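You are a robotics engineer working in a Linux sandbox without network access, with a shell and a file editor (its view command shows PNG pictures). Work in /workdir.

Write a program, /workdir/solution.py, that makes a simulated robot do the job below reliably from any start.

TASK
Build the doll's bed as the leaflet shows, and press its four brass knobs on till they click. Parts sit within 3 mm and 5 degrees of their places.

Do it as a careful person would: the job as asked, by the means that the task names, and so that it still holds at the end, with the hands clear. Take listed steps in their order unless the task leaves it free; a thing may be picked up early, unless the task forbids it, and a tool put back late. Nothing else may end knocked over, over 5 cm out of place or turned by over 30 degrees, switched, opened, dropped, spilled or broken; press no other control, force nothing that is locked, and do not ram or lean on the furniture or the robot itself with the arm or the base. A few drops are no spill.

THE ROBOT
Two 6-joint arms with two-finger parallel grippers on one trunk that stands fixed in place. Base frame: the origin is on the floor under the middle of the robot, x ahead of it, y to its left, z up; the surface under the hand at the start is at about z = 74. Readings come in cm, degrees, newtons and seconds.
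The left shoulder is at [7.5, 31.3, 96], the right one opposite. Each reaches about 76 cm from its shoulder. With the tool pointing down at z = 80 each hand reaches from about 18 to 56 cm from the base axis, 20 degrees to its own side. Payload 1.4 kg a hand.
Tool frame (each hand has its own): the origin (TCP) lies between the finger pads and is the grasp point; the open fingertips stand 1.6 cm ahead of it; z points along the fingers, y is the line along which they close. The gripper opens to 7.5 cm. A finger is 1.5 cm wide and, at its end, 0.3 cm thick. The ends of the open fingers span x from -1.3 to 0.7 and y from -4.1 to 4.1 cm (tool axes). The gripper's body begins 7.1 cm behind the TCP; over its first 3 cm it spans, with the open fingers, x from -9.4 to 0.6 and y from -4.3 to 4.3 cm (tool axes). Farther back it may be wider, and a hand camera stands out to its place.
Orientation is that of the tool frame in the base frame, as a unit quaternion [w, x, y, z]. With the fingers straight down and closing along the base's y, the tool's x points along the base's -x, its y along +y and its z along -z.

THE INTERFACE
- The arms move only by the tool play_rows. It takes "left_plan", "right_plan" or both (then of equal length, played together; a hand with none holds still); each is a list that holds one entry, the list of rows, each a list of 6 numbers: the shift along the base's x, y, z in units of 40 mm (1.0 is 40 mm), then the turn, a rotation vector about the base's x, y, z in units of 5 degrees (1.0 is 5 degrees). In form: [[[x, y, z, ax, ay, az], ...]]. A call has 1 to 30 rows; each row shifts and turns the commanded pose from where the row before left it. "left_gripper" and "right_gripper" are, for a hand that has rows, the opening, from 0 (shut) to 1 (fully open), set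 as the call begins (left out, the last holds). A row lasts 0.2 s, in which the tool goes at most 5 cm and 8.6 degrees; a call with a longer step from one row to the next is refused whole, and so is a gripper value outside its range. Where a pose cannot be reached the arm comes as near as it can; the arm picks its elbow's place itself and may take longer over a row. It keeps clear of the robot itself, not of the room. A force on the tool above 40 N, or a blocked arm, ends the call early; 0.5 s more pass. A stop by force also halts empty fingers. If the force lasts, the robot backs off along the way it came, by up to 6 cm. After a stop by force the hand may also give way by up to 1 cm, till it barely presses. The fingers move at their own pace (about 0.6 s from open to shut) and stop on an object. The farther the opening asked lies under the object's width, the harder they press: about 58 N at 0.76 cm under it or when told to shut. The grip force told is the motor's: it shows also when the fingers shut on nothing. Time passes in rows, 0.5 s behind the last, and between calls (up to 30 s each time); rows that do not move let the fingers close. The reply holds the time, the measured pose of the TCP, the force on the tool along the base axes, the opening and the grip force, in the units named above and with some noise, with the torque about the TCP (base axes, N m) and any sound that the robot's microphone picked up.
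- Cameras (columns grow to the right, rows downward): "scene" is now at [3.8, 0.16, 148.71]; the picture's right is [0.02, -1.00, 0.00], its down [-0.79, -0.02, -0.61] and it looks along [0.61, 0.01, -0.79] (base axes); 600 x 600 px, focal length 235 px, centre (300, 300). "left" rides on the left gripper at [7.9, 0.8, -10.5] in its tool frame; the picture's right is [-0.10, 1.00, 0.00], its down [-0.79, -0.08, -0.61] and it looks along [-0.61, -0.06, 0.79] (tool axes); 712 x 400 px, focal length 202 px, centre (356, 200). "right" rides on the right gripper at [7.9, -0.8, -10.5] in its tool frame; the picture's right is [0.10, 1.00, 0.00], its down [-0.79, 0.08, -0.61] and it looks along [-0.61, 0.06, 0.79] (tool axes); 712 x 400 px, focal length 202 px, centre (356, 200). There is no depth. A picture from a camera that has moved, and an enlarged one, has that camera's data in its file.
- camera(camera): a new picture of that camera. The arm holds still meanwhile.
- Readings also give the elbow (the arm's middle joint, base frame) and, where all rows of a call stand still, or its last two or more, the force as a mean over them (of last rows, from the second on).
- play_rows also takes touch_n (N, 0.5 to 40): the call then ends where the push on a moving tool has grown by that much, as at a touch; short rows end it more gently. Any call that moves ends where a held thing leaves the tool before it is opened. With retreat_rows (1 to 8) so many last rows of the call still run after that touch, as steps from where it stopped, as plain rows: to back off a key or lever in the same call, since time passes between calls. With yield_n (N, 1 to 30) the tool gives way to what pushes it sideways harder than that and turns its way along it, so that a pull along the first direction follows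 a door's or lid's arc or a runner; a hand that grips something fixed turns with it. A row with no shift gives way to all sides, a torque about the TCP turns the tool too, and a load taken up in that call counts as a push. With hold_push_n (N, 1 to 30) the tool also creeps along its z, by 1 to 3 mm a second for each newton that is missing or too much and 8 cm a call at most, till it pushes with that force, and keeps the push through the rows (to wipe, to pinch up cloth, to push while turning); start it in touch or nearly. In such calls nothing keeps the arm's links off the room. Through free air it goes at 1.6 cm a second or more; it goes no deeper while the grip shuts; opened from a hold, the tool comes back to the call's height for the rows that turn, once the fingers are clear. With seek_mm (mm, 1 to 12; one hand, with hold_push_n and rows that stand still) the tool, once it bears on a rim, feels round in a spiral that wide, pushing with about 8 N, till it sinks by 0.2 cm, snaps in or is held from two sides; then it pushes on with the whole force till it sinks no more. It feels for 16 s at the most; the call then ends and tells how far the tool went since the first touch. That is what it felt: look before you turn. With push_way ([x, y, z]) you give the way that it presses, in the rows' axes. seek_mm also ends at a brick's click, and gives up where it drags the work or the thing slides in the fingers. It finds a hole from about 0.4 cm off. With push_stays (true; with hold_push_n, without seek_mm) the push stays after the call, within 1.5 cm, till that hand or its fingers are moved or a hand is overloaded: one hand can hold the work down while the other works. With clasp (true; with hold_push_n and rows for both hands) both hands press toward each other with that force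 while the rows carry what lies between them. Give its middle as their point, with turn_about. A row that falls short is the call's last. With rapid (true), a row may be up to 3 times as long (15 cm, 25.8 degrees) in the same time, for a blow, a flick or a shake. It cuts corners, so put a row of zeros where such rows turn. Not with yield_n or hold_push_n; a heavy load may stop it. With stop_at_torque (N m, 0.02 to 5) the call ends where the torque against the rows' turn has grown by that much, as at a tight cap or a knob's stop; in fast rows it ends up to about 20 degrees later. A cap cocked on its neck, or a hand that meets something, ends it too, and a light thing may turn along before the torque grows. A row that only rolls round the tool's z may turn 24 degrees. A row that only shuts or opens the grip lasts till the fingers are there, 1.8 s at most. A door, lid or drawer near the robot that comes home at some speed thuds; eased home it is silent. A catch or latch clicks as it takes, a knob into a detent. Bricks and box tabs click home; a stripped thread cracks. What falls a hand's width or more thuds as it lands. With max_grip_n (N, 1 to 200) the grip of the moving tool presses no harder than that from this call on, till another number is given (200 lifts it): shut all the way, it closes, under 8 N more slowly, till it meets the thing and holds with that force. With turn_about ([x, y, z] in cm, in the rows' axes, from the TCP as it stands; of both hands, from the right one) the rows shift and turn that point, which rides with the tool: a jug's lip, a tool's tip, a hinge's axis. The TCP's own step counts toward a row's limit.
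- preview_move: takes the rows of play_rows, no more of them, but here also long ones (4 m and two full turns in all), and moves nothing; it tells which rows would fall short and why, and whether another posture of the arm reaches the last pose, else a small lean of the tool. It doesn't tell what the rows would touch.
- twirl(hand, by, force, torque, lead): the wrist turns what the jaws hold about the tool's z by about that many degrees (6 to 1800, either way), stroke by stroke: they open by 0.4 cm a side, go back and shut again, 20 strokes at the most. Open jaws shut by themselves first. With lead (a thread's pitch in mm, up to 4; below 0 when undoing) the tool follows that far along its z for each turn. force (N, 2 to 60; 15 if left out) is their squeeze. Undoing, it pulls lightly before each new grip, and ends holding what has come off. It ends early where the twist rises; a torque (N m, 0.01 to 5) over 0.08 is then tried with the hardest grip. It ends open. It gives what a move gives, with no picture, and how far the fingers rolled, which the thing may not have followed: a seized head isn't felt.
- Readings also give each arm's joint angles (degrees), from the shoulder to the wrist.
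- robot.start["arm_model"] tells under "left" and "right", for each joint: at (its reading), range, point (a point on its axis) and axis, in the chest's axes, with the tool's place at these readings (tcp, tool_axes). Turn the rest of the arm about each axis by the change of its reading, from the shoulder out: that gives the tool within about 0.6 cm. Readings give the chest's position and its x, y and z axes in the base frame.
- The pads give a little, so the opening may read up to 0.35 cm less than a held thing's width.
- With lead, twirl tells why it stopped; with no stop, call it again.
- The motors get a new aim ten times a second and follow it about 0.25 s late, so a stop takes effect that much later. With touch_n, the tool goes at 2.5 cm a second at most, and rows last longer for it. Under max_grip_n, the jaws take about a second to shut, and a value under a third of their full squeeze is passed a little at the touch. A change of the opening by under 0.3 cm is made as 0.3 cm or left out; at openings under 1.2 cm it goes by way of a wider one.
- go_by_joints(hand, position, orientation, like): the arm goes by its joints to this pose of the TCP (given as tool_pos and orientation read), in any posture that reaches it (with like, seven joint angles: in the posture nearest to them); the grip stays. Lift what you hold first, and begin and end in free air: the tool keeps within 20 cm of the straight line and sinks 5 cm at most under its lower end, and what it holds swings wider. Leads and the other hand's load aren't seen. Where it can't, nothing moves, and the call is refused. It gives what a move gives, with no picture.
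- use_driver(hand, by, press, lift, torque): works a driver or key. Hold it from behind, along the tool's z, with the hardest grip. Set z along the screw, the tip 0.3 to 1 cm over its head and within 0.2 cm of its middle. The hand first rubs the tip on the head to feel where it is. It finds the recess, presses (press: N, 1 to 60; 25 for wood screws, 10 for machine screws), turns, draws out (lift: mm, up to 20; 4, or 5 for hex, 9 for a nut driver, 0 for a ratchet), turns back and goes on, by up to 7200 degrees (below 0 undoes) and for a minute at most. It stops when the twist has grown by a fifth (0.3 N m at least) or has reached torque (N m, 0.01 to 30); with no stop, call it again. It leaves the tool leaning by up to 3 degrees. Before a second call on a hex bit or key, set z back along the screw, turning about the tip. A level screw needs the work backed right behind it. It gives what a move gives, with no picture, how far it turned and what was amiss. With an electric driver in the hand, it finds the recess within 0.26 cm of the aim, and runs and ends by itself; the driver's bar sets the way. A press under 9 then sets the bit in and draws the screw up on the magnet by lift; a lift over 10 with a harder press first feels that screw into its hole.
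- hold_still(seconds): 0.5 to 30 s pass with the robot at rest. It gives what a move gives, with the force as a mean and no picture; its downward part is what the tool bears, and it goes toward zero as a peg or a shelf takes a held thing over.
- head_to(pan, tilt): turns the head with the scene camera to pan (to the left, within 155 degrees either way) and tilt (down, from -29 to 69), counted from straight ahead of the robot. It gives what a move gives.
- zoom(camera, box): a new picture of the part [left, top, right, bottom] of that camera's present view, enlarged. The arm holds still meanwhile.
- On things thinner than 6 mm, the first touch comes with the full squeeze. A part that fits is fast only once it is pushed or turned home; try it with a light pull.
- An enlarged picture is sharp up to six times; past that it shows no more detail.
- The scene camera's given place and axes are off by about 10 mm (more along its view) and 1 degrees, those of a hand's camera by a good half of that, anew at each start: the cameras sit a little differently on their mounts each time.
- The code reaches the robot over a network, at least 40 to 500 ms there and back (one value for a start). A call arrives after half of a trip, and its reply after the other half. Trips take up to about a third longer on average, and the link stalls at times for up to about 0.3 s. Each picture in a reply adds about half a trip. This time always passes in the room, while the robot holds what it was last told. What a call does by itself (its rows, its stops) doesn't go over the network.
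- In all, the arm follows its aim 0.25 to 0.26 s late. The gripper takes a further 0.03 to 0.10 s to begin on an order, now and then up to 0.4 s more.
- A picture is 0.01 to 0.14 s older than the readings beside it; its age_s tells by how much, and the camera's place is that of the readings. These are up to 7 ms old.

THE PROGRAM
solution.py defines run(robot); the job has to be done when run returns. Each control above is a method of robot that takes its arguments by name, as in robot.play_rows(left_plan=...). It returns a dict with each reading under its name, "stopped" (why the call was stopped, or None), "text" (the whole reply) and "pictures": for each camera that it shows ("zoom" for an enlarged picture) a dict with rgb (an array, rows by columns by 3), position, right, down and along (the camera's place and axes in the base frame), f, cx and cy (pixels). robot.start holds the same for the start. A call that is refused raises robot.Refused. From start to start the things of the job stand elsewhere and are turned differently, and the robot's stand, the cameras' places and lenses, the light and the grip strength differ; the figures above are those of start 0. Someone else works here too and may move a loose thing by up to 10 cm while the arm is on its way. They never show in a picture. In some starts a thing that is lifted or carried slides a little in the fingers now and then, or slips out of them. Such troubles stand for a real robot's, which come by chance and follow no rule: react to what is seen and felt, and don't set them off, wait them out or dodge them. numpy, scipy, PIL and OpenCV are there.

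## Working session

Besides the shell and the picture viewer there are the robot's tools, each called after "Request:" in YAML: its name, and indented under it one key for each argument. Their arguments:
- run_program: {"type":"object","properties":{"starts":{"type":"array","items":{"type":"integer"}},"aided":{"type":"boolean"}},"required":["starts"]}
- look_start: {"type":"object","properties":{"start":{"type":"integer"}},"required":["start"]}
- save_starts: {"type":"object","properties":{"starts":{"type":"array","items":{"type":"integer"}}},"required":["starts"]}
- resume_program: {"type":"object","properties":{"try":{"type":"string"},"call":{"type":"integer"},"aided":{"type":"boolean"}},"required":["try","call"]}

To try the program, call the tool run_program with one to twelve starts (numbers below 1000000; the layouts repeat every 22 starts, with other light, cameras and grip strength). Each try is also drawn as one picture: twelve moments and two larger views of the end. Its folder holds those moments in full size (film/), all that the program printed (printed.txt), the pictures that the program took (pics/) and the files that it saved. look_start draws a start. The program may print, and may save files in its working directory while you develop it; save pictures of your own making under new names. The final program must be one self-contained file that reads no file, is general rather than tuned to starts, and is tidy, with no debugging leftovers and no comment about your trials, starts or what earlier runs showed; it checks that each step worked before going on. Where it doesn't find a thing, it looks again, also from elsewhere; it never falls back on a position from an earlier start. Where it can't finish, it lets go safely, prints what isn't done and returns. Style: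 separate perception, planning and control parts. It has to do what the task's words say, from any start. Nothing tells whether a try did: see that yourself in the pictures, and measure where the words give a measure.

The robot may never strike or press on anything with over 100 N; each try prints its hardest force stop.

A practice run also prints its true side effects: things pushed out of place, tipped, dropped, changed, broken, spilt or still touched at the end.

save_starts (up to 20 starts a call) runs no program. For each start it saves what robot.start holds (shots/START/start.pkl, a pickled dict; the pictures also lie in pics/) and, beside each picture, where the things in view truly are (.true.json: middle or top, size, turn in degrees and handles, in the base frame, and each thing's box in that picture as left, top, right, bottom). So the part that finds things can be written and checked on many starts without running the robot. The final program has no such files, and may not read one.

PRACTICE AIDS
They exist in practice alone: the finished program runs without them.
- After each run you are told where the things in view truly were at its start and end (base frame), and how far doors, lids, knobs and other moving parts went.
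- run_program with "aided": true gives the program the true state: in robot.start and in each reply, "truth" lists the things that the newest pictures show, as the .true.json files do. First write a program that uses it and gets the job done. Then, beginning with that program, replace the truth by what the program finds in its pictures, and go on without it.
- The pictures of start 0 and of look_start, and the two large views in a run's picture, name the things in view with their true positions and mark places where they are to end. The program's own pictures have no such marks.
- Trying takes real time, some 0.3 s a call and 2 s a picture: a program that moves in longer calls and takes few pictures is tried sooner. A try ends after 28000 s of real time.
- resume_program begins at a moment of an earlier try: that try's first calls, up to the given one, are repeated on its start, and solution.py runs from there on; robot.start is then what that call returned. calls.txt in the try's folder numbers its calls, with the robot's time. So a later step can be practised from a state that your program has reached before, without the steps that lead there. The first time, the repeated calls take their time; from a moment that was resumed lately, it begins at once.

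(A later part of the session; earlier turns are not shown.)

```bash
cd /workdir; cat src/a_geometry.py src/b_models.py src/b_robot.py
```

```text
"""Builds the doll's bed: two ends, two rails, five slats, two heart panels, four knobs.

Lengths are in cm and angles in degrees unless a name says otherwise.
Sections: geometry, models, perception, planning, control, the job.
"""
import itertools

import cv2
import numpy as np
from scipy import ndimage
from scipy.spatial import ConvexHull
from scipy.spatial.transform import Rotation

cv2.setNumThreads(1)

# ======================================================================================
# Geometry
# ======================================================================================

EX, EY, EZ = np.eye(3)


def unit(v):
    v = np.asarray(v, float)
    return v / np.maximum(np.linalg.norm(v, axis=-1, keepdims=True), 1e-12)


def norm(v):
    return float(np.linalg.norm(v))


def cross(a, b):
    return a[..., [1, 2, 0]] * b[..., [2, 0, 1]] - a[..., [2, 0, 1]] * b[..., [1, 2, 0]]


def rot(axis, degrees):
    """Rotation matrix about a unit axis."""
    x, y, z = axis
    c, s = np.cos(np.radians(degrees)), np.sin(np.radians(degrees))
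    k = 1 - c
    return np.array([[c + x * x * k, x * y * k - z * s, x * z * k + y * s],
                     [y * x * k + z * s, c + y * y * k, y * z * k - x * s],
                     [z * x * k - y * s, z * y * k + x * s, c + z * z * k]])


def rot_vec(radians):
    return rot(unit(radians), np.degrees(norm(radians)))


def turn_of(matrix):
    """Rotation vector (radians) of a rotation matrix."""
    return Rotation.from_matrix(matrix).as_rotvec()


def first(pair):
    return pair[0]


def wrap(degrees, period=360.0):
    return (degrees + period / 2) % period - period / 2


class Pose:
    """A rigid transform; `a @ b` chains two, calling one maps points."""

    def __init__(self, p=(0, 0, 0), R=None):
        self.p = np.array(p, float)
        self.R = np.eye(3) if R is None else np.array(R, float)

    def __matmul__(self, other):
        return Pose(self.p + self.R @ other.p, self.R @ other.R)

    def __call__(self, points):
        return np.asarray(points, float) @ self.R.T + self.p

    @property
    def inv(self):
        return Pose(-self.R.T @ self.p, self.R.T)

    @property
    def yaw(self):
        return float(np.degrees(np.arctan2(self.R[1, 0], self.R[0, 0])))

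    @property
    def tilt(self):
        return float(np.degrees(np.arccos(np.clip(self.R[2, 2], -1, 1))))

    def shifted(self, shift):
        return Pose(self.p + shift, self.R)

    def turned(self, R, about):
        return Pose(about + R @ (self.p - about), R @ self.R)

    def twist_to(self, other):
        """Shift and turn (radians) that lead to another pose."""
        return np.r_[other.p - self.p, turn_of(other.R @ self.R.T)]

    def gap_to(self, other):
        """Distance and angle to another pose."""
        twist = self.twist_to(other)
        return norm(twist[:3]), float(np.degrees(norm(twist[3:])))

    def toward(self, other, share):
        R = rot_vec(share * turn_of(other.R @ self.R.T)) @ self.R
        return Pose(self.p + share * (other.p - self.p), R)


def flat_pose(x, y, z, yaw):
    return Pose((x, y, z), rot(EZ, yaw))


def box(x0, x1, y0, y1, z0, z1):
    return np.array(list(itertools.product((x0, x1), (y0, y1), (z0, z1))), float)


def prism(outline, axis, low, high):
    """Corners of a convex outline drawn out along one axis."""
    outline = np.array(outline, float)
    return np.vstack([np.insert(outline, axis, level, axis=1) for level in (low, high)])


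def lathe(profile, sides=24):
    """Corners of a convex (radius, height) profile turned about z."""
    angle = np.arange(sides) * 2 * np.pi / sides
    return np.array([(r * np.cos(a), r * np.sin(a), z) for r, z in profile for a in angle])


def mirrored(pieces, axis=0):
    sign = np.where(np.arange(3) == axis, -1, 1)
    return list(pieces) + [piece * sign for piece in pieces]


class Solid:
    """A union of convex pieces, with points along those edges that a camera can see.

    `lines` are edges drawn on its faces, `bulk` a few boxes that enclose it, and `veil` is
    the margin within which it counts as hiding what lies behind it.
    """

    def __init__(self, pieces, lines=(), bulk=None, spacing=0.08, sharp=30.0, veil=0.0):
        self.pieces, self.veil = pieces, veil
        self.corners = np.vstack(pieces)
        self.low, self.high = self.corners.min(0), self.corners.max(0)
        self.centre = (self.low + self.high) / 2
        self.radius = norm(self.high - self.low) / 2
        self.bulk = np.array([(b.min(0), b.max(0)) for b in bulk or [self.corners]])
        self.balls = np.vstack([self._fill(low, high) for low, high in self.bulk])
        hulls = [ConvexHull(piece) for piece in pieces]
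        planes = [np.unique(hull.equations.round(6) + 0.0, axis=0) for hull in hulls]
        self.planes = np.vstack(planes)
        self.first_plane = np.cumsum([0] + [len(p) for p in planes[:-1]])
        rows = [row for hull in hulls for row in self._hull_edges(hull, spacing)]
        edges = self._creases(np.vstack(rows))
        drawn = [self._sample(np.array(a), np.array(b), np.array(n), np.array(n), spacing)
                 for a, b, n in lines]
        edges = np.vstack([edges] + drawn)
        self.points, self.tangents, self.normals_a, self.normals_b = np.split(edges, 4, axis=1)
        bend = np.sum(self.normals_a * self.normals_b, 1)
        self.sharp = (bend < np.cos(np.radians(sharp))) | (bend > 0.99999)

    @staticmethod
    def _fill(low, high):
        """Balls (x, y, z, radius) that roughly fill a box."""
        radius = max((high - low).min() / 2, 0.6, (high - low).max() / 30)
        counts = np.maximum(np.round((high - low) / (2 * radius)), 1).astype(int)
        steps = [low[a] + (np.arange(counts[a]) + 0.5) / counts[a] * (high - low)[a] for a in range(3)]
        return np.array([(*point, radius) for point in itertools.product(*steps)])

    @staticmethod
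    def _sample(a, b, normal_a, normal_b, spacing):
        count = max(1, int(round(norm(b - a) / spacing)))
        points = a + (np.arange(count)[:, None] + 0.5) / count * (b - a)
        return np.c_[points, np.tile(np.r_[unit(b - a), normal_a, normal_b], (count, 1))]

    def _hull_edges(self, hull, spacing):
        normals = hull.equations[:, :3]
        for i, neighbours in enumerate(hull.neighbors):
            for k, j in enumerate(neighbours):
                if j > i and normals[i] @ normals[j] < 0.9995:
                    a, b = hull.points[np.delete(hull.simplices[i], k)]
                    yield self._sample(a, b, normals[i], normals[j], spacing)

    def _creases(self, edges):
        """Drops the seams between pieces; inner corners count as lines on a face."""
        points, tangents, first, second = np.split(edges, 4, axis=1)
        angle = (np.arange(24) + 0.37) * np.pi / 12
        ring = (np.cos(angle)[:, None, None] * first
                + np.sin(angle)[:, None, None] * cross(tangents, first))
        inside = np.array([self.depth(points + 0.02 * way) > 0 for way in ring])
        own = (np.sum(ring * first, 2) < 0) & (np.sum(ring * second, 2) < 0)
        filled = inside.sum(0)
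        alone = filled == own.sum(0)
        keep = alone | ((np.abs(filled - 12) > 1) & (filled < 22))
        outward = unit(np.sum(ring * ~inside[..., None], 0))
        edges = np.c_[points, tangents, np.where(alone[:, None], first, outward),
                      np.where(alone[:, None], second, outward)]
        return edges[keep]

    def depth(self, points):
        """How deep points lie in the solid; below zero outside."""
        height = points @ self.planes[:, :3].T + self.planes[:, 3]
        return -np.maximum.reduceat(height, self.first_plane, axis=1).min(1)

    def hides(self, points, eye, grow=-0.015):
        """Whether the solid, grown by a margin, lies between the eye and each point."""
        rays = eye - points
        offset = self.centre - points
        share = np.clip(np.sum(offset * rays, 1) / np.sum(rays * rays, 1), 0, 1)
        near = np.linalg.norm(offset - share[:, None] * rays, axis=1) < self.radius + abs(grow)
        hidden = np.zeros(len(points), bool)
        if near.any():
            height = points[near] @ self.planes[:, :3].T + self.planes[:, 3] - grow
            slope = rays[near] @ self.planes[:, :3].T
            slope = np.where(np.abs(slope) < 1e-9, 1e-9, slope)
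            meets = -height / slope
            enter = np.maximum.reduceat(np.where(slope < 0, meets, 0), self.first_plane, axis=1)
            leave = np.minimum.reduceat(np.where(slope > 0, meets, 1), self.first_plane, axis=1)
            hidden[near] = (np.maximum(enter, 0) < np.minimum(leave, 1)).any(1)
        return hidden


class Frame:
    """A pose that may ride on another frame; a frame with a solid is a body."""

    def __init__(self, local, parent=None, solid=None):
        self.local, self.parent, self.solid = local, parent, solid

    @property
    def pose(self):
        return self.local if self.parent is None else self.parent.pose @ self.local

    def place(self, pose, parent=None):
        self.parent = parent
        self.local = pose if parent is None else parent.pose.inv @ pose

    def rides_on(self, frame):
        return self is frame or (self.parent is not None and self.parent.rides_on(frame))


def box_gaps(points, bodies):
    """Distance from each point to the nearest of the boxes that enclose these bodies."""
    flat = np.reshape(points, (-1, 3)).astype(np.float32)
    gaps = np.full(len(flat), 50.0, np.float32)
    for body in bodies:
        pose = body.pose
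        local = (flat - pose.p.astype(np.float32)) @ pose.R.astype(np.float32)
        for low, high in body.solid.bulk.astype(np.float32):
            outside = np.maximum(np.maximum(low - local, local - high), 0)
            np.minimum(gaps, np.einsum("na,na->n", outside, outside) ** 0.5, out=gaps)
    return gaps.reshape(np.shape(points)[:-1])


# ======================================================================================
# Models of the parts (x along a part, z up, origin under its middle) and of the bed
# ======================================================================================

BOARD_HALF, BOARD_THICK, BOARD_RIM = np.array([18.0, 44.0]), 0.9, 0.4
END_SPACING, RAIL_X, RAIL_Z, BAR_TOP = 27.0, 5.8, 4.2, 7.2
SLAT_PITCH, SLAT_Z = 4.8, 6.0
PEG_X, PEG_HEIGHT, KNOB_MIDDLE = 8.55, 0.7, 1.7
KNOB_BULK = np.array([0, 0, -0.3])
HOLDER_FLOOR = 0.6
POST_TOP = {"tall": 16.6, "short": 12.6}
PANELS = {"tall panel": (8.9, 11.1, 4.0), "short panel": (4.9, 6.1, 1.5)}  # shoulder, top, heart's tip


def ring(radius, z, normal, sides=16):
    points = lathe([(radius, z)], sides)
    return [(points[k - 1], points[k], normal) for k in range(sides)]


def end_solid(top):
    notch_in, notch_out = RAIL_X - 0.68, RAIL_X + 0.68
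    half = [box(8.0, 9.6, -1.1, 1.1, 1.0, top),
            box(7.4, 8.0, 0.37, 1.1, 1.0, top),
            box(7.4, 8.0, -1.1, -0.37, 1.0, top),
            box(7.4, 8.0, -0.37, 0.37, 1.0, BAR_TOP),
            prism([(-2.6, 0), (2.6, 0), (2.6, 0.45), (1.1, 1), (-1.1, 1), (-2.6, 0.45)], 0, 7.4, 9.6),
            prism([(notch_out, 5.7), (7.4, 5.7), (7.4, BAR_TOP), (notch_out + 0.15, BAR_TOP),
                   (notch_out, 7.05)], 1, -0.6, 0.6),
            lathe([(0.3, top), (0.3, top + 0.55), (0.19, top + PEG_HEIGHT)], 16) + (PEG_X, 0, 0)]
    side = [(notch_in, 5.7), (notch_in, 7.05), (notch_in - 0.15, BAR_TOP)]
    bar = [box(-7.4, 7.4, -0.6, 0.6, 3.2, 5.7),
           prism(side + [(-x, z) for x, z in side], 1, -0.6, 0.6)]
    bulk = mirrored([box(7.4, 9.6, -1.1, 1.1, 0, top), half[4], half[6]])
    return Solid(mirrored(half) + bar, bulk=bulk + [box(-7.4, 7.4, -0.6, 0.6, 3.2, BAR_TOP)])


def rail_solid():
    def tooth(x0, x1, bevel):
        return prism([(x0, 2.4), (x1, 2.4), (x1, 2.85), (x1 - bevel, 3), (x0 + 0.15, 3), (x0, 2.85)],
                     1, -0.6, 0.6)

    half = [box(14.18, 15.2, -0.6, 0.6, 0, 1.5), tooth(1.07, SLAT_PITCH - 1.07, 0.15),
            tooth(SLAT_PITCH + 1.07, 2 * SLAT_PITCH - 1.07, 0.15), tooth(2 * SLAT_PITCH + 1.07, 15.2, 0)]
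    return Solid(mirrored(half) + [box(-12.82, 12.82, -0.6, 0.6, 0, 1.5),
                                   box(-15.2, 15.2, -0.6, 0.6, 1.5, 2.4)])


def slat_solid():
    boss = [(-4.92, 0), (4.92, 0), (5.12, 0.3), (5.12, 0.6), (-5.12, 0.6), (-5.12, 0.3)]
    return Solid([box(-7, 7, -1, 1, 0.6, 1.5), prism(boss, 1, -1, 1)])


def panel_solid(shoulder, top, heart_tip):
    arch = [(6.6 * np.cos(a), shoulder + (top - shoulder) * np.sin(a))
            for a in np.linspace(0, np.pi, 17)]
    plate = [(-7.7, 0), (7.7, 0), (7.9, 0.25), (7.9, shoulder), (-7.9, shoulder), (-7.9, 0.25)]
    lobe = [(0, 0)] + [(0.72 + 0.85 * np.cos(a), 2.13 + 0.85 * np.sin(a))
                       for a in np.radians(np.linspace(-41, 148, 9))]
    heart = [((sx * a[0], 0.302 * sy, heart_tip + a[1]), (sx * b[0], 0.302 * sy, heart_tip + b[1]),
              (0, sy, 0)) for a, b in zip(lobe, lobe[1:]) for sx in (-1, 1) for sy in (-1, 1)]
    pieces = [prism(plate, 1, -0.3, 0.3), prism(arch, 1, -0.3, 0.3)]
    return Solid(pieces, heart, bulk=pieces)


def knob_solid():
    """The knob has its origin in the middle of the ball and its hole toward -z."""
    base = [(0.9, 0), (0.9, 0.45), (0.7, 0.75)]
    ball = [(0.7, 0.75), (1.1, 1.35), (1.1, 2.1), (0.7, 2.68), (0.35, 2.8)]
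    return Solid([lathe(profile, 32) - (0, 0, KNOB_MIDDLE) for profile in (base, ball)],
                 ring(0.33, -KNOB_MIDDLE, -EZ) + ring(0.705, 2.685 - KNOB_MIDDLE, EZ), sharp=60)


def board_solid():
    """The board has its origin in the middle of the felt."""
    (x, y), (a, b) = BOARD_HALF, BOARD_HALF - BOARD_RIM
    felt = [(-a, -b, 0), (a, -b, 0), (a, b, 0), (-a, b, 0)]
    return Solid([box(-x, x, -y, y, -BOARD_THICK, 0)],
                 [(felt[k - 1], felt[k], (0, 0, 1)) for k in range(4)], spacing=0.25)


def holder_solid():
    return Solid(mirrored([box(-5, 5, 2.9, 4.5, 0.6, 2.8)], 1)
                 + [box(-5, 5, -2.1, 2.1, 0.6, 2.8), box(-5, 5, -4.5, 4.5, 0, 0.6)])


SOLIDS = {"tall end": end_solid(POST_TOP["tall"]), "short end": end_solid(POST_TOP["short"]),
          "rail": rail_solid(), "slat": slat_solid(), "knob": knob_solid(),
          **{kind: panel_solid(*heights) for kind, heights in PANELS.items()},
          "holder": holder_solid(), "board": board_solid(),
          "felt": Solid([prism(box(-1, 1, -1, 1, 0, 0)[::2, :2] * (BOARD_HALF - BOARD_RIM), 2, -0.05, 0)],
                        spacing=0.25)}

COUNTS = {"tall end": 1, "short end": 1, "tall panel": 1, "short panel": 1, "slat": 5, "rail": 2, "knob": 4}

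# The ways in which a part can lie, as turns about its own x axis, the usual one first.
ROLLS = {"end": (0, 90), "panel": (0, 90), "slat": (0, 90, -90, 180), "rail": (0, 90, -90, 180),
         "knob": (90, 0, 162), "holder": (0,)}


def family(kind):
    return kind.split()[-1]


def resting(kind, R, x, y, floor):
    """The pose in which a part with these axes rests on a floor, its middle over (x, y)."""
    solid = SOLIDS[kind]
    middle = R @ solid.centre
    return Pose((x - middle[0], y - middle[1], floor - (solid.corners @ R[2]).min()), R)


# ======================================================================================
# Models of the robot (the gripper in its tool frame)
# ======================================================================================

FULL_OPENING, TIP_Z = 7.5, 1.6

# Cuts through a finger: z, front x, back x, and inner and outer y from its gripping face.
FINGER_CUTS = np.array([(TIP_Z, 0.6, -0.5, 0, 0.26), (0, 0.66, -1.96, 0, 0.5),
                        (-1, 0.66, -2.84, 0.07, 0.71), (-3, 0.72, -4.64, 0.2, 1.43),
                        (-4.2, 0.75, -6.8, 0.26, 1.9), (-5, 0.78, -9.6, 0.3, 2.2)])


def finger_solid(side):
    cuts = [box(back, front, side * inner, side * outer, z, z)
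            for z, front, back, inner, outer in FINGER_CUTS]
    pieces = [np.vstack(pair) for pair in zip(cuts, cuts[1:])]
    return Solid(pieces, bulk=pieces, sharp=100, veil=0.12)


def screen(*boxes):
    pieces = [box(*limits) for limits in boxes]
    return Solid(pieces, bulk=pieces, spacing=50, veil=0.2)


FINGER_SOLIDS = {side: finger_solid(side) for side in (1, -1)}
FINGER_FEET = {side: screen((-9.8, 0.8, -2 * side, 2.2 * side, -6.8, -5)) for side in (1, -1)}
PALM = screen((-10, 0.6, -4.9, 4.9, -9.3, -5.6), (-7.5, -1.3, -3.1, 3.1, -20, -9))
CAMERA_MOUNT = screen((-2, 8, -2, 2, -12.6, -11), (6.5, 12, -3.3, 3.3, -15, -9.5))
LINK_SCREENS = {1: screen((-6.5, 6.5, -6.5, 6.5, 0, 32)),
                2: screen((-10.5, -1.5, -4.5, 4.5, -3, 28)),
                3: screen((-4, 4, -4, 4, -3, 4), (-11.5, -3.5, -3.4, 3.4, 3, 11))}


def beads(start, end, radius, count):
    return np.c_[np.linspace(start, end, count), np.full(count, radius)]


def finger_balls():
    """Balls (x, y, z, radius) that fill the finger on the side of +y."""
    balls = []
    for z in (TIP_Z - 0.14, 1.0, 0.4, -0.4, -1.4, -2.6, -3.8, -5.0):
        _, front, back, _, outer = (np.interp(-z, -FINGER_CUTS[:, 0], c) for c in FINGER_CUTS.T)
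        r = outer / 2
        count = int(np.ceil((front - back) / (0.7 + 1.2 * r))) + 1
        balls.append(beads((front - r, r, z), (back + r, r, z), r, count))
    return np.vstack(balls + [beads((-0.4, 1.1, -6.2), (-8.8, 1.1, -6.2), 1.4, 4)])


FINGER_BALLS = finger_balls()
PALM_BALLS = np.vstack([beads((-1.2, y, -7.6), (-8.2, y, -7.6), 2.3, 4) for y in (-3, 0, 3)]
                       + [beads((-4.4, 0, -11), (-4.4, 0, -17), 3.8, 3),
                          beads((0.5, 0, -11.8), (5.5, 0, -11.8), 1.6, 3),
                          beads((9.3, -0.8, -12.3), (9.3, 0.8, -12.3), 3.0, 2)])
LINK_BALLS = {1: beads((0, 0, 16), (0, 0, 26.4), 7.0, 2), 2: beads((-6, 0, 4), (-6, 0, 24.5), 5.5, 5),
              3: beads((-5, 0, 7.4), (-8.5, 0, 7.4), 4.3, 2)}
TRUNK_BOXES = np.array([[(-15, -42, 0), (17.5, 42, 92)], [(-6, -6, 90), (8, 6, 160)]], float)


def gripper_balls(opening):
    finger = FINGER_BALLS + (0, opening / 2, 0, 0)
    return np.vstack([finger, finger * (1, -1, 1, 1), PALM_BALLS])


def spin(axis, degrees):
    """Rotation matrices about axis 0, 1 or 2 for an array of angles."""
    c, s = np.cos(np.radians(degrees)), np.sin(np.radians(degrees))
    a, b = (axis + 1) % 3, (axis + 2) % 3
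    R = np.zeros(np.shape(degrees) + (3, 3))
    R[..., axis, axis], R[..., a, a], R[..., b, b], R[..., a, b], R[..., b, a] = 1, c, c, -s, s
    return R


class Linkage:
    """Kinematics of one arm. Joint angles count from the upright pose, alike for both arms."""

    AXES = (2, 1, 1, 1, 0, 2)
    LINKS = np.array([(2, 0, 0), (0, 0, 26.4), (-6, 0, 24.5), (0, 0, 7.4), (0, 0, 0), (4.4, 0, 16.63)])
    LISTED = [0, 1, 3, 4, 5, 6]
    UPRIGHT = np.array([0, 0, 0, 0, 90, 0])
    STRAIGHTEST_ELBOW = 22.0

    def __init__(self, model, chest):
        self.base = np.r_[model["point"][0][:2], model["point"][1][2]] + np.round(chest, 1)
        mirror = np.sign(model["axis"][0][2])
        self.signs = np.array([mirror, 1, 1, 1, mirror, mirror])
        ends = (np.array(model["range"])[self.LISTED].T - self.UPRIGHT) * self.signs
        self.low, self.high = ends.min(0), ends.max(0)
        self.low[2] = self.STRAIGHTEST_ELBOW

    def from_reading(self, angles):
        return (np.array(angles)[self.LISTED] - self.UPRIGHT) * self.signs

    def chain(self, q):
        """Places of the six joints and the TCP, and the axes of the six links."""
        q = np.asarray(q, float)
        places, axes, R = [np.broadcast_to(self.base, q.shape[:-1] + (3,))], [], np.eye(3)
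        for j in range(6):
            R = R @ spin(self.AXES[j], q[..., j])
            axes.append(R)
            places.append(places[-1] + R @ self.LINKS[j])
        return places, axes

    def pose(self, q):
        places, axes = self.chain(q)
        return Pose(places[-1], axes[-1])

    def jacobian(self, q):
        """Shift (cm) and turn (radians) of the tool for a degree of each joint."""
        places, axes = self.chain(q)
        ways = np.array([R[:, k] for R, k in zip(axes, self.AXES)])
        return np.radians(np.c_[cross(ways, places[-1] - np.array(places[:-1])), ways].T)

    def solve(self, p, R):
        """Joint angles, elbow up, for one tool pose or many; NaN where it is too far."""
        wrist = p - R @ self.LINKS[5] - self.base
        swing = np.degrees(np.arctan2(wrist[..., 1], wrist[..., 0]))
        R = spin(2, -swing) @ R
        side = -np.arcsin(np.clip(R[..., 1, 2], -1, 1))
        roll = np.arctan2(R[..., 1, 0], R[..., 1, 1])
        pitch = (np.arctan2(R[..., 0, 2], R[..., 2, 2]) + 1) % (2 * np.pi) - 1
        out = np.hypot(wrist[..., 0], wrist[..., 1]) - self.LINKS[0, 0] - self.LINKS[3, 2] * np.sin(pitch)
        up = wrist[..., 2] - self.LINKS[3, 2] * np.cos(pitch)
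        upper, fore = norm(self.LINKS[1]), norm(self.LINKS[2])
        cosine = (out ** 2 + up ** 2 - upper ** 2 - fore ** 2) / (2 * upper * fore)
        bend = np.arccos(np.where(np.abs(cosine) <= 1, cosine, np.nan))
        shoulder = np.arctan2(out, up) - np.arctan2(fore * np.sin(bend), upper + fore * np.cos(bend))
        elbow = bend - np.arctan2(self.LINKS[2, 0], self.LINKS[2, 2])
        rest = np.degrees([shoulder, elbow, pitch - shoulder - elbow, side, roll])
        return np.stack([swing, *rest], -1)

    def room(self, q):
        """Degrees left to the nearest joint limit."""
        return np.nan_to_num(np.minimum(q - self.low, self.high - q), nan=-99).min(-1)


class Calibration:
    """Tracks how far an arm truly stands from its readings, as a Kalman filter.

    The state holds six joint offsets, the sag of four joints under the arm's weight, a shift of
    the base, and six joint errors that hold only near the pose of the last look.
    """

    SPREAD = np.r_[np.full(6, 2.0), np.full(4, 0.8), 1.4, 1.4, 0.4, 0.15, 0.15, 0.15, 0.3, 0.3, 0.3]
    DRIFT = 0.012
    NEAR = 70.0
    LOCAL = slice(13, 19)

    def __init__(self, linkage):
        self.linkage = linkage
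        self.x = np.zeros(len(self.SPREAD))
        self.P = np.diag(self.SPREAD ** 2)
        self.looked_at = np.zeros(6)

    def _kept(self, q):
        return np.exp(-np.linalg.norm(q - self.looked_at, axis=-1) / self.NEAR)

    def _levers(self, q):
        places, axes = self.linkage.chain(q)
        weight = (places[4] + places[6]) / 2
        return np.stack([cross(weight - places[j], -EZ + 0 * weight)[..., None, :]
                         @ axes[j][..., self.linkage.AXES[j], None] / reach
                         for j, reach in ((1, 30), (2, 30), (3, 15), (4, 15))], -1)[..., 0, 0, :]

    def error(self, q):
        """True joint angles less the read ones."""
        error = self.x[:6] + self._kept(q)[..., None] * self.x[self.LOCAL]
        error[..., 1:5] += self.x[6:10] * self._levers(q)
        return error

    @property
    def shift(self):
        return self.x[10:13]

    def chain(self, q):
        places, axes = self.linkage.chain(q + self.error(q))
        return [place + self.shift for place in places], axes

    def pose(self, q):
        places, axes = self.chain(q)
        return Pose(places[-1], axes[-1])

    def solve(self, p, R):
        """The readings at which the tool truly has this pose."""
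        true = self.linkage.solve(p - self.shift, R)
        return true - self.error(true - self.error(true))

    def _predict(self, q):
        kept, scale = self._kept(q), np.ones(len(self.x))
        scale[self.LOCAL] = kept
        fresh = np.full(len(self.x), self.DRIFT ** 2 * (1 - kept))
        fresh[self.LOCAL] = self.SPREAD[self.LOCAL] ** 2 * (1 - kept ** 2 + 0.03)
        J = self.linkage.jacobian(q + self.error(q))
        H = np.c_[J, J[:, 1:5] * self._levers(q), np.eye(6, 3), J]
        return self.x * scale, self.P * np.outer(scale, scale) + np.diag(fresh), H

    def doubt(self, q):
        """Uncertainty of the tool's pose, as a basis for `Fit`."""
        _, P, H = self._predict(q)
        return np.linalg.cholesky(H @ P @ H.T + 1e-12 * np.eye(6))

    def learn(self, q, pose, covariance):
        """Takes in a fitted tool pose; the covariance is in units of `doubt`."""
        doubt, expected = self.doubt(q), self.pose(q)
        x, P, H = self._predict(q)
        gain = P @ np.linalg.solve(doubt, H).T
        self.x, self.looked_at = x, q.copy()
        for _ in range(2):
            self.x = self.x + gain @ np.linalg.solve(doubt, expected.twist_to(pose))
            expected = self.pose(q)
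        self.P = P - gain @ (np.eye(6) - covariance) @ gain.T
```

```bash
cd /workdir; cat src/c_fit.py src/d_find.py
```

```text
# ======================================================================================
# Perception: fitting models to the edges in pictures
# ======================================================================================

class View:
    """A picture with the frame of its camera (x right, y down, z along)."""

    BINS = 8

    def __init__(self, picture, camera):
        self.rgb = np.ascontiguousarray(picture["rgb"])
        self.camera = camera
        self.f = float(picture["f"])
        self.centre = np.array([picture["cx"], picture["cy"]], float) - 0.5
        self.size = np.array(self.rgb.shape[1::-1])
        self.log = np.log(self.rgb.astype(np.float32) + 24)
        self.smooth = cv2.GaussianBlur(self.log, (0, 0), 0.9)
        self._edge_maps, self._blurred = {}, {}

    def project(self, points):
        """Pixels and depths of points."""
        local = self.camera.pose.inv(points)
        depth = local[..., 2]
        return self.centre + self.f * local[..., :2] / np.maximum(depth, 0.1)[..., None], depth

    def shows(self, points, border=2):
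        pixels, depth = self.project(points)
        return (depth > 1) & np.all((pixels > border) & (pixels < self.size - 1 - border), -1)

    def rays(self, pixels):
        flat = (np.asarray(pixels, float) - self.centre) / self.f
        return np.concatenate([flat, np.ones_like(flat[..., :1])], -1) @ self.camera.pose.R.T

    def on_level(self, pixels, z):
        rays, eye = self.rays(pixels), self.camera.pose.p
        return eye + rays * ((z - eye[2]) / rays[..., 2:])

    def blurred(self, sigma):
        if sigma not in self._blurred:
            self._blurred[sigma] = cv2.GaussianBlur(self.log, (0, 0), sigma)
        return self._blurred[sigma]

    def outside(self, bodies):
        """The bodies, less the camera's own housing."""
        return [b for b in bodies if not (b.solid is CAMERA_MOUNT and b.parent is self.camera.parent)]

    def cover(self, bodies):
        """Mask of the pixels that these bodies take up."""
        mask = np.zeros(self.rgb.shape[:2], np.uint8)
        for body in self.outside(bodies):
            for low, high in body.solid.bulk:
                pixels, depth = self.project(body.pose(box(*np.c_[low, high].ravel())))
                if depth.max() > 1:
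                    hull = cv2.convexHull(np.clip(pixels, -9000, 9000).astype(np.int32))
                    cv2.fillConvexPoly(mask, hull, 1)
        return mask

    def edge_map(self, shrink):
        """Edge strength for each direction of the normal, in a shrunken picture."""
        if shrink not in self._edge_maps:
            small = cv2.resize(self.smooth, None, fx=1 / shrink, fy=1 / shrink,
                               interpolation=cv2.INTER_AREA)
            gx, gy = (cv2.Sobel(small, cv2.CV_32F, a, 1 - a, scale=1 / 8) for a in (1, 0))
            total = np.ones((1, 3), np.float32)
            xx, yy, xy = (cv2.transform(a * b, total) for a, b in ((gx, gx), (gy, gy), (gx, gy)))
            power = np.sqrt(xx + yy) + 1e-6
            strength = power / (power + 0.09)
            c, s = (xx - yy) / power ** 2, 2 * xy / power ** 2
            maps = []
            for angle in np.arange(self.BINS) * 2 * np.pi / self.BINS:
                match = np.maximum(c * np.float32(np.cos(angle)) + s * np.float32(np.sin(angle)), 0)
                maps.append(np.pad(cv2.GaussianBlur(strength * match ** 2, (0, 0), 0.8), 1))
            self._edge_maps[shrink] = np.array(maps)
        return self._edge_maps[shrink]

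    def edges_across(self, pixels, normals, reach, keep=4):
        """Offsets and strengths of the clearest edges along each normal."""
        step = max(1.0, reach / 14)
        along = np.arange(-np.ceil(reach / step) - 2, np.ceil(reach / step) + 3) * step
        tangents = normals[:, ::-1] * (1, -1)
        image = self.smooth if step < 1.5 else self.blurred(round(step) * 0.6)
        profile = 0
        for side in (-2.0, 0.0, 2.0):
            grid = (pixels + side * tangents)[:, None] + along[:, None] * normals[:, None]
            profile = profile + cv2.remap(image, grid.astype(np.float32), None, cv2.INTER_LINEAR,
                                          borderMode=cv2.BORDER_REPLICATE) / 3
        slope = np.linalg.norm(profile[:, 2:] - profile[:, :-2], axis=2) / 2
        before, here, after = slope[:, :-2], slope[:, 1:-1], slope[:, 2:]
        peaks = np.where((here >= before) & (here > after), here, 0)
        fine = 0.5 * (before - after) / np.minimum(before - 2 * here + after, -1e-9)
        best = np.argsort(-peaks, axis=1)[:, :keep]
        offsets = np.take_along_axis(along[2:-2] + step * np.clip(fine, -1, 1), best, 1)
        peaks = np.take_along_axis(peaks, best, 1) ** 2
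        return offsets, peaks / (peaks + 0.05 ** 2)


class Outline:
    """Points on the edges of one body that one view shows."""

    def __init__(self, view, body, others, spacing):
        self.view, self.body = view, body
        solid, pose, eye = body.solid, body.pose, view.camera.pose.p
        sight = pose.inv(eye) - solid.points
        face_a, face_b = (np.sum(sight * n, 1) > 0 for n in (solid.normals_a, solid.normals_b))
        index = np.flatnonzero((face_a ^ face_b) | (solid.sharp & face_a))
        index = index[view.shows(pose(solid.points[index]), 3)]
        self.points, self.tangents = solid.points[index], solid.tangents[index]
        self.rim = (face_a ^ face_b)[index]
        pixels, normals, length = self.image()
        direction = np.round(np.arctan2(normals[:, 1], normals[:, 0]) / np.pi * 6) % 6
        cell = np.floor(pixels / spacing)
        key = ((cell[:, 0] * 1000 + cell[:, 1]) * 6 + direction) * 64 + self._line_keys()
        index = np.unique(key, return_index=True)[1]
        index = index[length[index] > 0.2]
        for other in others:
            if len(index):
                into = other.pose.inv
                grow = -0.015 if other is body else other.solid.veil
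                index = index[~other.solid.hides((into @ pose)(self.points[index]), into(eye), grow)]
        self.points, self.tangents, self.rim = (
            a[index] for a in (self.points, self.tangents, self.rim))

    def _line_keys(self):
        foot = self.points - np.sum(self.points * self.tangents, 1)[:, None] * self.tangents
        return np.round(foot @ (3.1, 7.3, 11.7)) % 64

    def image(self):
        """Pixels, unit normals in the picture, and foreshortening of the edge points."""
        pose = self.body.pose
        pixels, depth = self.view.project(pose(self.points))
        way = self.view.project(pose(self.points + 0.01 * self.tangents))[0] - pixels
        length = np.linalg.norm(way, axis=1) * depth / (0.01 * self.view.f)
        return pixels, unit(way)[:, ::-1] * (1, -1), length

    def motion(self, free):
        """Pixel motion of each point for a unit step of each unknown."""
        points, camera = self.body.pose(self.points), self.view.camera.pose
        local = camera.inv(points)
        columns = []
        for frame, basis in free.items():
            sign = self.body.rides_on(frame) - self.view.camera.rides_on(frame)
            axes = np.eye(3) if frame.parent is None else frame.parent.pose.R
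            shift, turn = (axes @ basis[:3]).T, (axes @ basis[3:]).T
            columns.append(sign * (shift + cross(turn[None], (points - frame.pose.p)[:, None])))
        move = np.concatenate(columns, 1) @ camera.R
        flat = local[:, None, :2] / local[:, None, 2:]
        return (move[..., :2] - flat * move[..., 2:]) * (self.view.f / local[:, 2, None, None])


def freedom(shift, turn):
    """Independent uncertainties of a pose: cm along, and degrees about, its parent's axes."""
    basis = np.diag(np.r_[np.broadcast_to(shift, 3), np.radians(np.broadcast_to(turn, 3))])
    return basis[:, basis.any(0)]


def on_table(shift, turn):
    return freedom((shift, shift, 0), (0, 0, turn))


class Fit:
    """Moves frames, each within its uncertainty, till the bodies' edges meet the pictures'."""

    MODEL_ERROR = 0.035

    def __init__(self, views, bodies, free, screens=(), spacing=9):
        self.views, self.bodies, self.free, self.spacing = views, list(bodies), free, spacing
        self.screens = self.bodies + [s for s in screens if s not in self.bodies]
        self.start = {frame: frame.local for frame in free}
        ends = np.cumsum([basis.shape[1] for basis in free.values()])
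        self.slots = {f: slice(e - b.shape[1], e) for (f, b), e in zip(free.items(), ends)}
        self.x = np.zeros(ends[-1])
        self.covariance = np.eye(ends[-1])
        self.support = {}

    def set(self, x):
        self.x = x
        for frame, basis in self.free.items():
            twist, start = basis @ x[self.slots[frame]], self.start[frame]
            frame.local = Pose(start.p + twist[:3], rot_vec(twist[3:]) @ start.R)

    def search_for(self, frame, bodies, views=None):
        """Coarse search for one of the frames alone, by some of the bodies."""
        frame.local = self.start[frame]
        alone = Fit(views or self.views, bodies, {frame: self.free[frame]}, self.screens, self.spacing)
        alone.search(tries=300 * len(alone.x))
        self.x[self.slots[frame]] = alone.x

    def undo(self):
        self.set(np.zeros_like(self.x))

    def outlines(self, spacing):
        centres = np.array([s.pose(s.solid.centre) for s in self.screens])
        radii = np.array([s.solid.radius + s.solid.veil for s in self.screens])
        found = []
        for view in self.views:
            rays = centres - view.camera.pose.p
            away = np.linalg.norm(rays, axis=1)
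            spread = np.where(away > radii, np.arcsin(np.minimum(radii / away, 1)), np.pi)
            frame = unit(view.rays([(0, 0), view.size / 2, view.size]))
            field = np.arccos(frame @ frame[1] - 1e-9).max()
            for i, body in enumerate(self.bodies):
                if np.arccos(unit(rays[i]) @ frame[1] * 0.999999) < field + spread[i]:
                    apart = np.arccos(unit(rays) @ unit(rays[i]) * 0.999999)
                    before = (apart < spread + spread[i]) & (away - radii < away[i] + radii[i])
                    others = view.outside(self.screens[k] for k in np.flatnonzero(before))
                    found.append(Outline(view, body, others, spacing))
        return [outline for outline in found if len(outline.points) > 2]

    def search(self, tries=2500, most=260):
        """Coarse search for the best overlay within the uncertainties; returns its score."""
        random = np.random.default_rng(0)
        outlines = self.outlines(self.spacing)
        if not outlines:
            return 0.0
        sets = []
        for outline in outlines:
            pixels, normals, _ = outline.image()
            pick = random.permutation(len(pixels))[:max(25, most // len(outlines))]
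            angle = np.arctan2(normals[pick, 1], normals[pick, 0])
            bins = np.round(angle / np.pi * View.BINS).astype(int) % View.BINS
            sets.append((outline.view, pixels[pick], bins, outline.motion(self.free)[pick]))
        count = sum(len(pixels) for _, pixels, _, _ in sets)
        spread = sum(np.einsum("nka,nla->kl", m, m) for *_, m in sets) / count
        power, axes = np.linalg.eigh(spread)
        reach = np.sqrt(np.maximum(power, 1e-9))
        blur = max(1.5, reach.max() / 3.5)
        steps = (random.normal(size=(tries, len(reach))) * 1.2 * reach / np.hypot(reach, blur)) @ axes.T
        while True:
            score = -0.004 * np.sum((self.x + steps) ** 2, 1)
            for view, pixels, bins, motion in sets:
                own = np.sqrt(np.mean(np.sum(motion ** 2, (1, 2))) / reach.dot(reach))
                shrink = int(2 ** np.clip(np.round(np.log2(blur * own / 1.3 + 1e-9)), 0, 4))
                maps = view.edge_map(shrink)
                spots = [np.clip((pixels[:, a] + steps @ motion[..., a].T + 0.5) / shrink + 1,
                                 0, maps.shape[2 - a] - 1).astype(np.int32) for a in (0, 1)]
                score = score + maps[bins, spots[1], spots[0]].sum(1) / count
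            order = np.argsort(-score)
            if blur <= 1.5:
                self.set(self.x + steps[order[0]])
                return float(score[order[0]])
            wander = np.minimum(1.0 * blur / reach, 0.8)
            blur = max(1.5, blur / 1.6)
            parents = steps[order[(random.random(tries // 2) ** 2 * tries / 25).astype(int)]]
            steps = np.vstack([steps[order[:20]],
                               parents + (random.normal(size=parents.shape) * wander) @ axes.T])

    def refine(self, reaches=(8, 4)):
        """Least squares on the nearest edges; `support` then tells how well each body fits."""
        for reach in reaches:
            outlines = self.outlines(self.spacing)
            if not outlines:
                self.support = {}
                return self
            rows, found, noise = [], [], []
            for outline in outlines:
                pixels, normals, _ = outline.image()
                depth = outline.view.project(outline.body.pose(outline.points))[1]
                blurred = np.hypot(0.6, self.MODEL_ERROR * outline.view.f / depth)
                rows.append(np.einsum("nka,na->nk", outline.motion(self.free), normals))
                found.append(outline.view.edges_across(pixels, normals,
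                                                       max(reach, 2.5 * np.median(blurred))))
                noise.append(blurred)
            rows, noise = np.vstack(rows), np.concatenate(noise)
            offsets, strength = (np.vstack(part) for part in zip(*found))
            step = np.zeros_like(self.x)
            for width in np.geomspace(reach / 2, reach / 8, 6):
                miss = offsets - (rows @ step)[:, None]
                like = strength * np.exp(-0.5 * miss ** 2 / (width ** 2 + noise[:, None] ** 2))
                like /= like.sum(1, keepdims=True) + 0.25
                weight = like.sum(1) / noise ** 2 / 3
                normal = rows.T @ (rows * weight[:, None]) + np.eye(len(step))
                pull = rows.T @ (np.sum(like * offsets, 1) / noise ** 2 / 3) - self.x
                step = np.linalg.solve(normal, pull)
            self.set(self.x + step)
        self.covariance = np.linalg.inv(normal)
        hits = np.split(like.sum(1) / 0.8, np.cumsum([len(o.points) for o in outlines])[:-1])
        self.support = {}
        for outline, hit in zip(outlines, hits):
            self.support.setdefault(outline.body, []).extend(hit)
        return self

    def quality(self, body=None):
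        """Share of a body's edge points (or of all) that lie on an edge in the pictures."""
        hits = [h for b, own in self.support.items() if body in (None, b) for h in own]
        return float(np.sum(hits) / (len(hits) + 4))

    def seen(self, body):
        return len(self.support.get(body, ()))


# ======================================================================================
# Perception: finding the board and the loose parts
# ======================================================================================

def camera_pose(picture):
    u, _, vt = np.linalg.svd(np.c_[picture["right"], picture["down"], picture["along"]])
    return Pose(picture["position"], u @ vt)


def ramp(value, low, high):
    return np.clip((value - low) / (high - low), 0, 1)


def green_view(picture, camera):
    """A view that shows only what is green."""
    red, green, blue = np.moveaxis(View(picture, camera).smooth, 2, 0)
    shade = 60 + 120 * ramp(green - red, -0.08, 0.04) * (green > blue - 0.1)
    return View({**picture, "rgb": np.dstack([shade] * 3).astype(np.uint8)}, camera)


def guess_board(green, level):
    """Where a rectangle of the board's size covers the most green."""
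    xs, ys = np.arange(10, 105, 0.5), np.arange(-95, 95, 0.5)
    grid = np.stack(np.broadcast_arrays(xs[:, None], ys, level), -1)
    felt = cv2.remap(green.rgb[..., 0], green.project(grid)[0].astype(np.float32), None, cv2.INTER_LINEAR)
    felt = ramp(felt.astype(np.float32), 60, 180)
    span = np.arange(-52, 52.1, 0.5)
    offsets = np.stack(np.broadcast_arrays(span[:, None], span, 0), -1)
    guesses = []
    for yaw in np.arange(-30, 30.1, 1.5):
        outside = np.max(np.abs(offsets @ rot(EZ, yaw))[..., :2] - BOARD_HALF, -1)
        kernel = (outside < 0) - 2.0 * ((outside > 0) & (outside < 3))
        score = cv2.filter2D(felt, -1, kernel, borderType=cv2.BORDER_CONSTANT)
        i, j = np.unravel_index(score.argmax(), score.shape)
        guesses.append((score[i, j], flat_pose(xs[i], ys[j], level, yaw)))
    return max(guesses, key=first)[1]


def mosaic(pictures, camera):
    """One view made of enlargements of the same camera, the first of them at the back."""
    f = max(picture["f"] for picture in pictures[1:])
    spans = [(np.array([(0, 0), picture["rgb"].shape[1::-1]]) - (picture["cx"], picture["cy"]))
             * f / picture["f"] for picture in pictures]
    low, high = np.min(spans[1:], (0, 1)), np.max(spans[1:], (0, 1))
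    size = np.ceil(high - low).astype(int)
    rgb = np.zeros((size[1], size[0], 3), np.uint8)
    for picture, span in zip(pictures, spans):
        scale = f / picture["f"]
        warp = np.c_[scale * np.eye(2), span[0] - low + (scale - 1) / 2]
        cv2.warpAffine(picture["rgb"], warp, tuple(size), rgb, cv2.INTER_LINEAR, cv2.BORDER_TRANSPARENT)
    return View({"rgb": rgb, "f": f, "cx": -low[0], "cy": -low[1]}, camera)


class Part(Frame):
    """A thing of the job, with the uncertainty of its pose in its parent's axes."""

    def __init__(self, kind, pose):
        super().__init__(pose, None, SOLIDS[kind])
        self.kind, self.family, self.built = kind, family(kind), False
        self.doubt = on_table(0.1, 0.6)

    @property
    def middle(self):
        return self.pose(self.solid.centre)


def floor_at(board, x, y):
    """Height of what lies under places: the felt, or the table beside it."""
    local = board.pose.inv(np.stack(np.broadcast_arrays(x, y, 0.0), -1))
    return board.pose.p[2] - BOARD_THICK * np.any(np.abs(local[..., :2]) > BOARD_HALF, -1)


def looseness(kind, pose, board):
    """How a resting part may differ from a rough guess; on the board's edge it may tilt."""
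    solid = SOLIDS[kind]
    corners = pose(box(*np.c_[solid.low, solid.high].ravel()))
    askew = np.ptp(floor_at(board, *corners[:, :2].T)) > 0
    if kind == "knob":
        tilt = 12 if askew or pose.tilt > 120 else 3
        return freedom((0.4, 0.4, 0.3 * askew), (tilt, tilt, 15))
    turn = np.radians(45 / solid.radius)
    askew = askew and kind in ("slat", "rail")
    along = np.diag([1.1, 0.5, 0.4 * askew, 0.05 * askew, 0.6 * turn * askew, turn])
    return np.kron(np.eye(2), rot(EZ, pose.yaw)) @ along[:, along.any(0)]


class Finder:
    """Finds parts in one view: by colour and contrast first, then by fitting their edges."""

    NEUTRAL = 0.4
    SURE = 0.66

    def __init__(self, view, board, known, felt):
        self.view, self.board, self.known = view, board, list(known)
        self.colour = view.blurred(1.5)
        self.hidden = view.cover(self.known)
        red, green, blue = np.moveaxis(self.colour - felt.astype(np.float32), 2, 0)
        warm, yellow = red - green, green - blue
        self.materials = {"wood": ramp(warm, 0.16, 0.28) * ramp(warm, 0.85, 0.7),
                          "paint": ramp(green, 0.1, 0.35) * ramp(warm, 0.36, 0.27),
                          "heart": cv2.dilate(ramp(warm, 0.6, 0.8), np.ones((7, 7))),
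                          "brass": ramp(yellow - 0.6 * warm, 0.08, 0.28) * ramp(warm, 0.1, 0.2)}

    def _at(self, image, points):
        pixels, depth = self.view.project(points)
        u, v = (np.clip(pixels[..., a] + 0.5, 0, self.view.size[a] - 1).astype(int) for a in (0, 1))
        inside = (depth > 1) & (u > 0) & (v > 0) & (u < self.view.size[0] - 1) & (v < self.view.size[1] - 1)
        return image[v, u], inside & (self.hidden[v, u] == 0)

    def _rest(self, kind, R, x, y):
        in_holder = family(kind) == "panel" and R[2, 2] > 0.7
        return resting(kind, R, x, y, floor_at(self.board, x, y) + HOLDER_FLOOR * in_holder)

    @staticmethod
    def _probes(kind):
        """Points in a part, each with its material, and the line and girth that it has there."""
        if kind == "knob":
            return [(np.zeros(3), "brass", axis, np.full(3, 0.75))
                    for axis in (EX, EY, unit(EX + EY), unit(EX - EY))]
        if family(kind) == "panel":
            shoulder, _, tip = PANELS[kind]
            return [(EZ * (tip + 1.7), "heart", None, None)] + [
                (np.array([x, 0, z]), "paint", None, None)
                for x in (-6.5, 6.5, -3, 3) for z in (shoulder - 0.6, shoulder - 2)]
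        probes = []
        for low, high in SOLIDS[kind].bulk:
            half, axis = (high - low) / 2, np.eye(3)[np.argmax(high - low)]
            for share in (0, -0.85, 0.85, -0.45, 0.45) if half.max() > 3 else ():
                probes.append(((low + high) / 2 + share * half * axis, "paint" if kind == "slat" else "wood",
                               axis, half * (1 - axis)))
        return sorted(probes, key=lambda probe: abs(probe[0][0]))

    def proposals(self, kind, roll, places):
        """Poses of a part that lies in this way over one of the places, the likeliest first."""
        solid, probes = SOLIDS[kind], self._probes(kind)
        period = 360 if family(kind) in ("end", "panel") and roll else 180
        yaws = np.linspace(0, period, 1 if kind == "knob" else int(solid.high[0] * period / 32), endpoint=False)
        R = spin(2, yaws) @ rot(EX, roll)
        lying = self._rest(kind, rot(EX, roll), *self.board.pose.p[:2])
        height = lying(solid.centre)[2] - self.board.pose.p[2]
        middles = np.c_[places, floor_at(self.board, *places.T) + height]
        if roll == 0 or period == 180:
            like, shown = self._at(self.materials[probes[0][1]], middles + R[0] @ (probes[0][0] - solid.centre))
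            middles = middles[(like > 0.3) | ~shown & self.view.shows(middles)]
        spot, turn = np.mgrid[:len(middles), :len(yaws)].reshape(2, -1)
        score = np.zeros(len(spot))
        for k, (point, material, axis, girth) in enumerate(probes):
            inner = middles[spot] + (R @ (point - solid.centre))[turn]
            like, shown = self._at(self.materials[material], inner)
            if axis is not None:
                across = unit(cross((R @ axis)[turn], inner - self.view.camera.pose.p))
                reach = np.abs(np.einsum("na,nab->nb", across, R[turn])) @ girth + 0.7
                colour, stands_out = self._at(self.colour, inner)[0], 0
                for side in (-1, 1):
                    beside, free = self._at(self.colour, inner + side * across * reach[:, None])
                    contrast = ramp(np.linalg.norm(beside - colour, axis=1), 0.08, 0.4)
                    stands_out = stands_out + np.where(free, contrast, 0.7) / 2
                like = like * stands_out ** 2
            score += np.where(shown, like, self.NEUTRAL)
            keep = score > 0.07 + 0.38 * k
            spot, turn, score = spot[keep], turn[keep], score[keep]
        if kind in ("slat", "rail"):
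            for beyond in (-1.2, -2.4, 1.2, 2.4):
                ends = middles[spot] + R[turn, :, 0] * (np.sign(beyond) * solid.high[0] + beyond)
                like, shown = self._at(self.materials[probes[0][1]], ends)
                score -= np.where(shown, like, self.NEUTRAL) * 0.25
        while len(score):
            best = np.argmax(score)
            yield self._rest(kind, R[turn[best]], *middles[spot[best], :2])
            near = np.linalg.norm(middles[spot] - middles[spot[best]], axis=1) < 2.0
            keep = ~(near & (np.abs(wrap(yaws[turn] - yaws[turn[best]], period)) < 15))
            spot, turn, score = spot[keep], turn[keep], score[keep]

    def overlap(self, pose):
        """How well a knob's outline covers the brass about it."""
        pieces = [self.view.project(pose(piece))[0] for piece in SOLIDS["knob"].pieces]
        reach = 2.1 * self.view.f / self.view.project(pose.p)[1]
        corner, scale = self.view.project(pose.p)[0] - reach, 24 / reach
        warp = np.c_[scale * np.eye(2), -scale * corner]
        brass, hidden = (cv2.warpAffine(image, warp, (48, 48)) for image in (self.materials["brass"], self.hidden))
        brass = ndimage.binary_fill_holes(cv2.morphologyEx(brass, cv2.MORPH_CLOSE, np.ones((5, 5))) > 0.4)
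        drawn = np.zeros((48, 48), np.uint8)
        for pixels in pieces:
            cv2.fillConvexPoly(drawn, cv2.convexHull(((pixels - corner) * scale * 16).astype(np.int32)), 1, shift=4)
        drawn, seen = drawn > 0, hidden == 0
        return np.sum(drawn & brass & seen) / (np.sum((drawn | brass) & seen) + 10)

    def weigh(self, kind, pose, search=True):
        """Fits a part from a rough guess; returns its merit and its pose."""
        body = Frame(pose, None, SOLIDS[kind])
        fit = Fit([self.view], [body], {body: looseness(kind, pose, self.board)}, self.known,
                  4 if kind == "knob" else 8)
        if search:
            fit.search(tries=700, most=120)
        fit.refine((5, 3) if search else (6, 3))
        merit = fit.quality() - 0.004 * fit.x @ fit.x
        return (0.35 * merit + 0.65 * self.overlap(body.pose) if kind == "knob" else merit), body.pose

    def identify(self, kind, pose):
        """Tries each way in which the part could lie at about this pose; returns the best."""
        x, y, _ = middle = pose(SOLIDS[kind].centre)
        if kind in ("slat", "rail"):
            guesses = [self._rest(kind, rot(EZ, pose.yaw) @ rot(EX, roll), x, y) for roll in ROLLS[kind]]
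            return max((self.weigh(kind, guess) for guess in guesses), key=first)
        if kind != "knob":
            return self.weigh(kind, pose)
        middle = self._brass_middle(middle)
        guesses = []
        for roll, step in zip(ROLLS[kind], (20, 360, 120)):
            for yaw in range(0, 360, step):
                guess = self._rest(kind, rot(EZ, yaw) @ rot(EX, roll), x, y)
                spot = self.view.on_level(middle, guess(KNOB_BULK)[2])
                guesses.append(guess.shifted(spot - guess(KNOB_BULK)))
        guesses.sort(key=lambda guess: -self.overlap(guess))
        return max((self.weigh(kind, guess, False) for guess in guesses[:8]), key=first)

    def _brass_middle(self, point):
        """The pixel in the middle of the patch of brass near a point."""
        pixel, depth = self.view.project(point)
        disc = np.mgrid[-10:11, -10:11].reshape(2, -1).T / 10
        disc = disc[np.sum(disc ** 2, 1) <= 1] * 2.0 * self.view.f / depth
        for _ in range(3):
            brass = cv2.remap(self.materials["brass"], (pixel + disc)[None].astype(np.float32), None,
                              cv2.INTER_LINEAR)[0]
            pixel = pixel + brass @ disc / (brass.sum() + 1)
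        return pixel

    def collides(self, kind, pose):
        """Whether a part at this pose would share its room with a known one."""
        balls = SOLIDS[kind].balls
        return any(np.mean(box_gaps(pose(balls[:, :3]), [other]) < 0.3 * balls[:, 3]) > 0.2
                   for other in self.known if isinstance(other, Part))

    def find(self, kind, count, places, rolls=None, patience=6):
        """Up to `count` parts of a kind over the places; they join the known bodies."""
        found = []
        for roll in rolls or ROLLS[family(kind)][:1]:
            misses = 0
            for pose in self.proposals(kind, roll, places):
                if len(found) == count or misses > patience:
                    break
                if self.collides(kind, pose):
                    continue
                merit, pose = self.identify(kind, pose) if kind == "knob" else self.weigh(kind, pose)
                if merit > 0.35 and kind in ("slat", "rail"):
                    merit, pose = max((merit, pose), self.identify(kind, pose), key=first)
                if merit > self.SURE and not self.collides(kind, pose):
                    found.append(Part(kind, pose))
                    found[-1].merit = merit
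                    self.known.append(found[-1])
                    self.hidden |= self.view.cover(found[-1:])
                else:
                    misses += 1
        return found


def felt_colour(view, board):
    """The felt's log colour in a view, by which the other colours are judged."""
    spots = board.pose(np.mgrid[-16:17:2, -42:43:2, 0:1].reshape(3, -1).T)
    u, v = view.project(spots[view.shows(spots)])[0].astype(int).T
    colours = view.blurred(1.5)[v, u]
    return np.median(colours[np.argsort(colours[:, 0] - colours[:, 1])[:len(colours) // 2 + 1]], 0)
```

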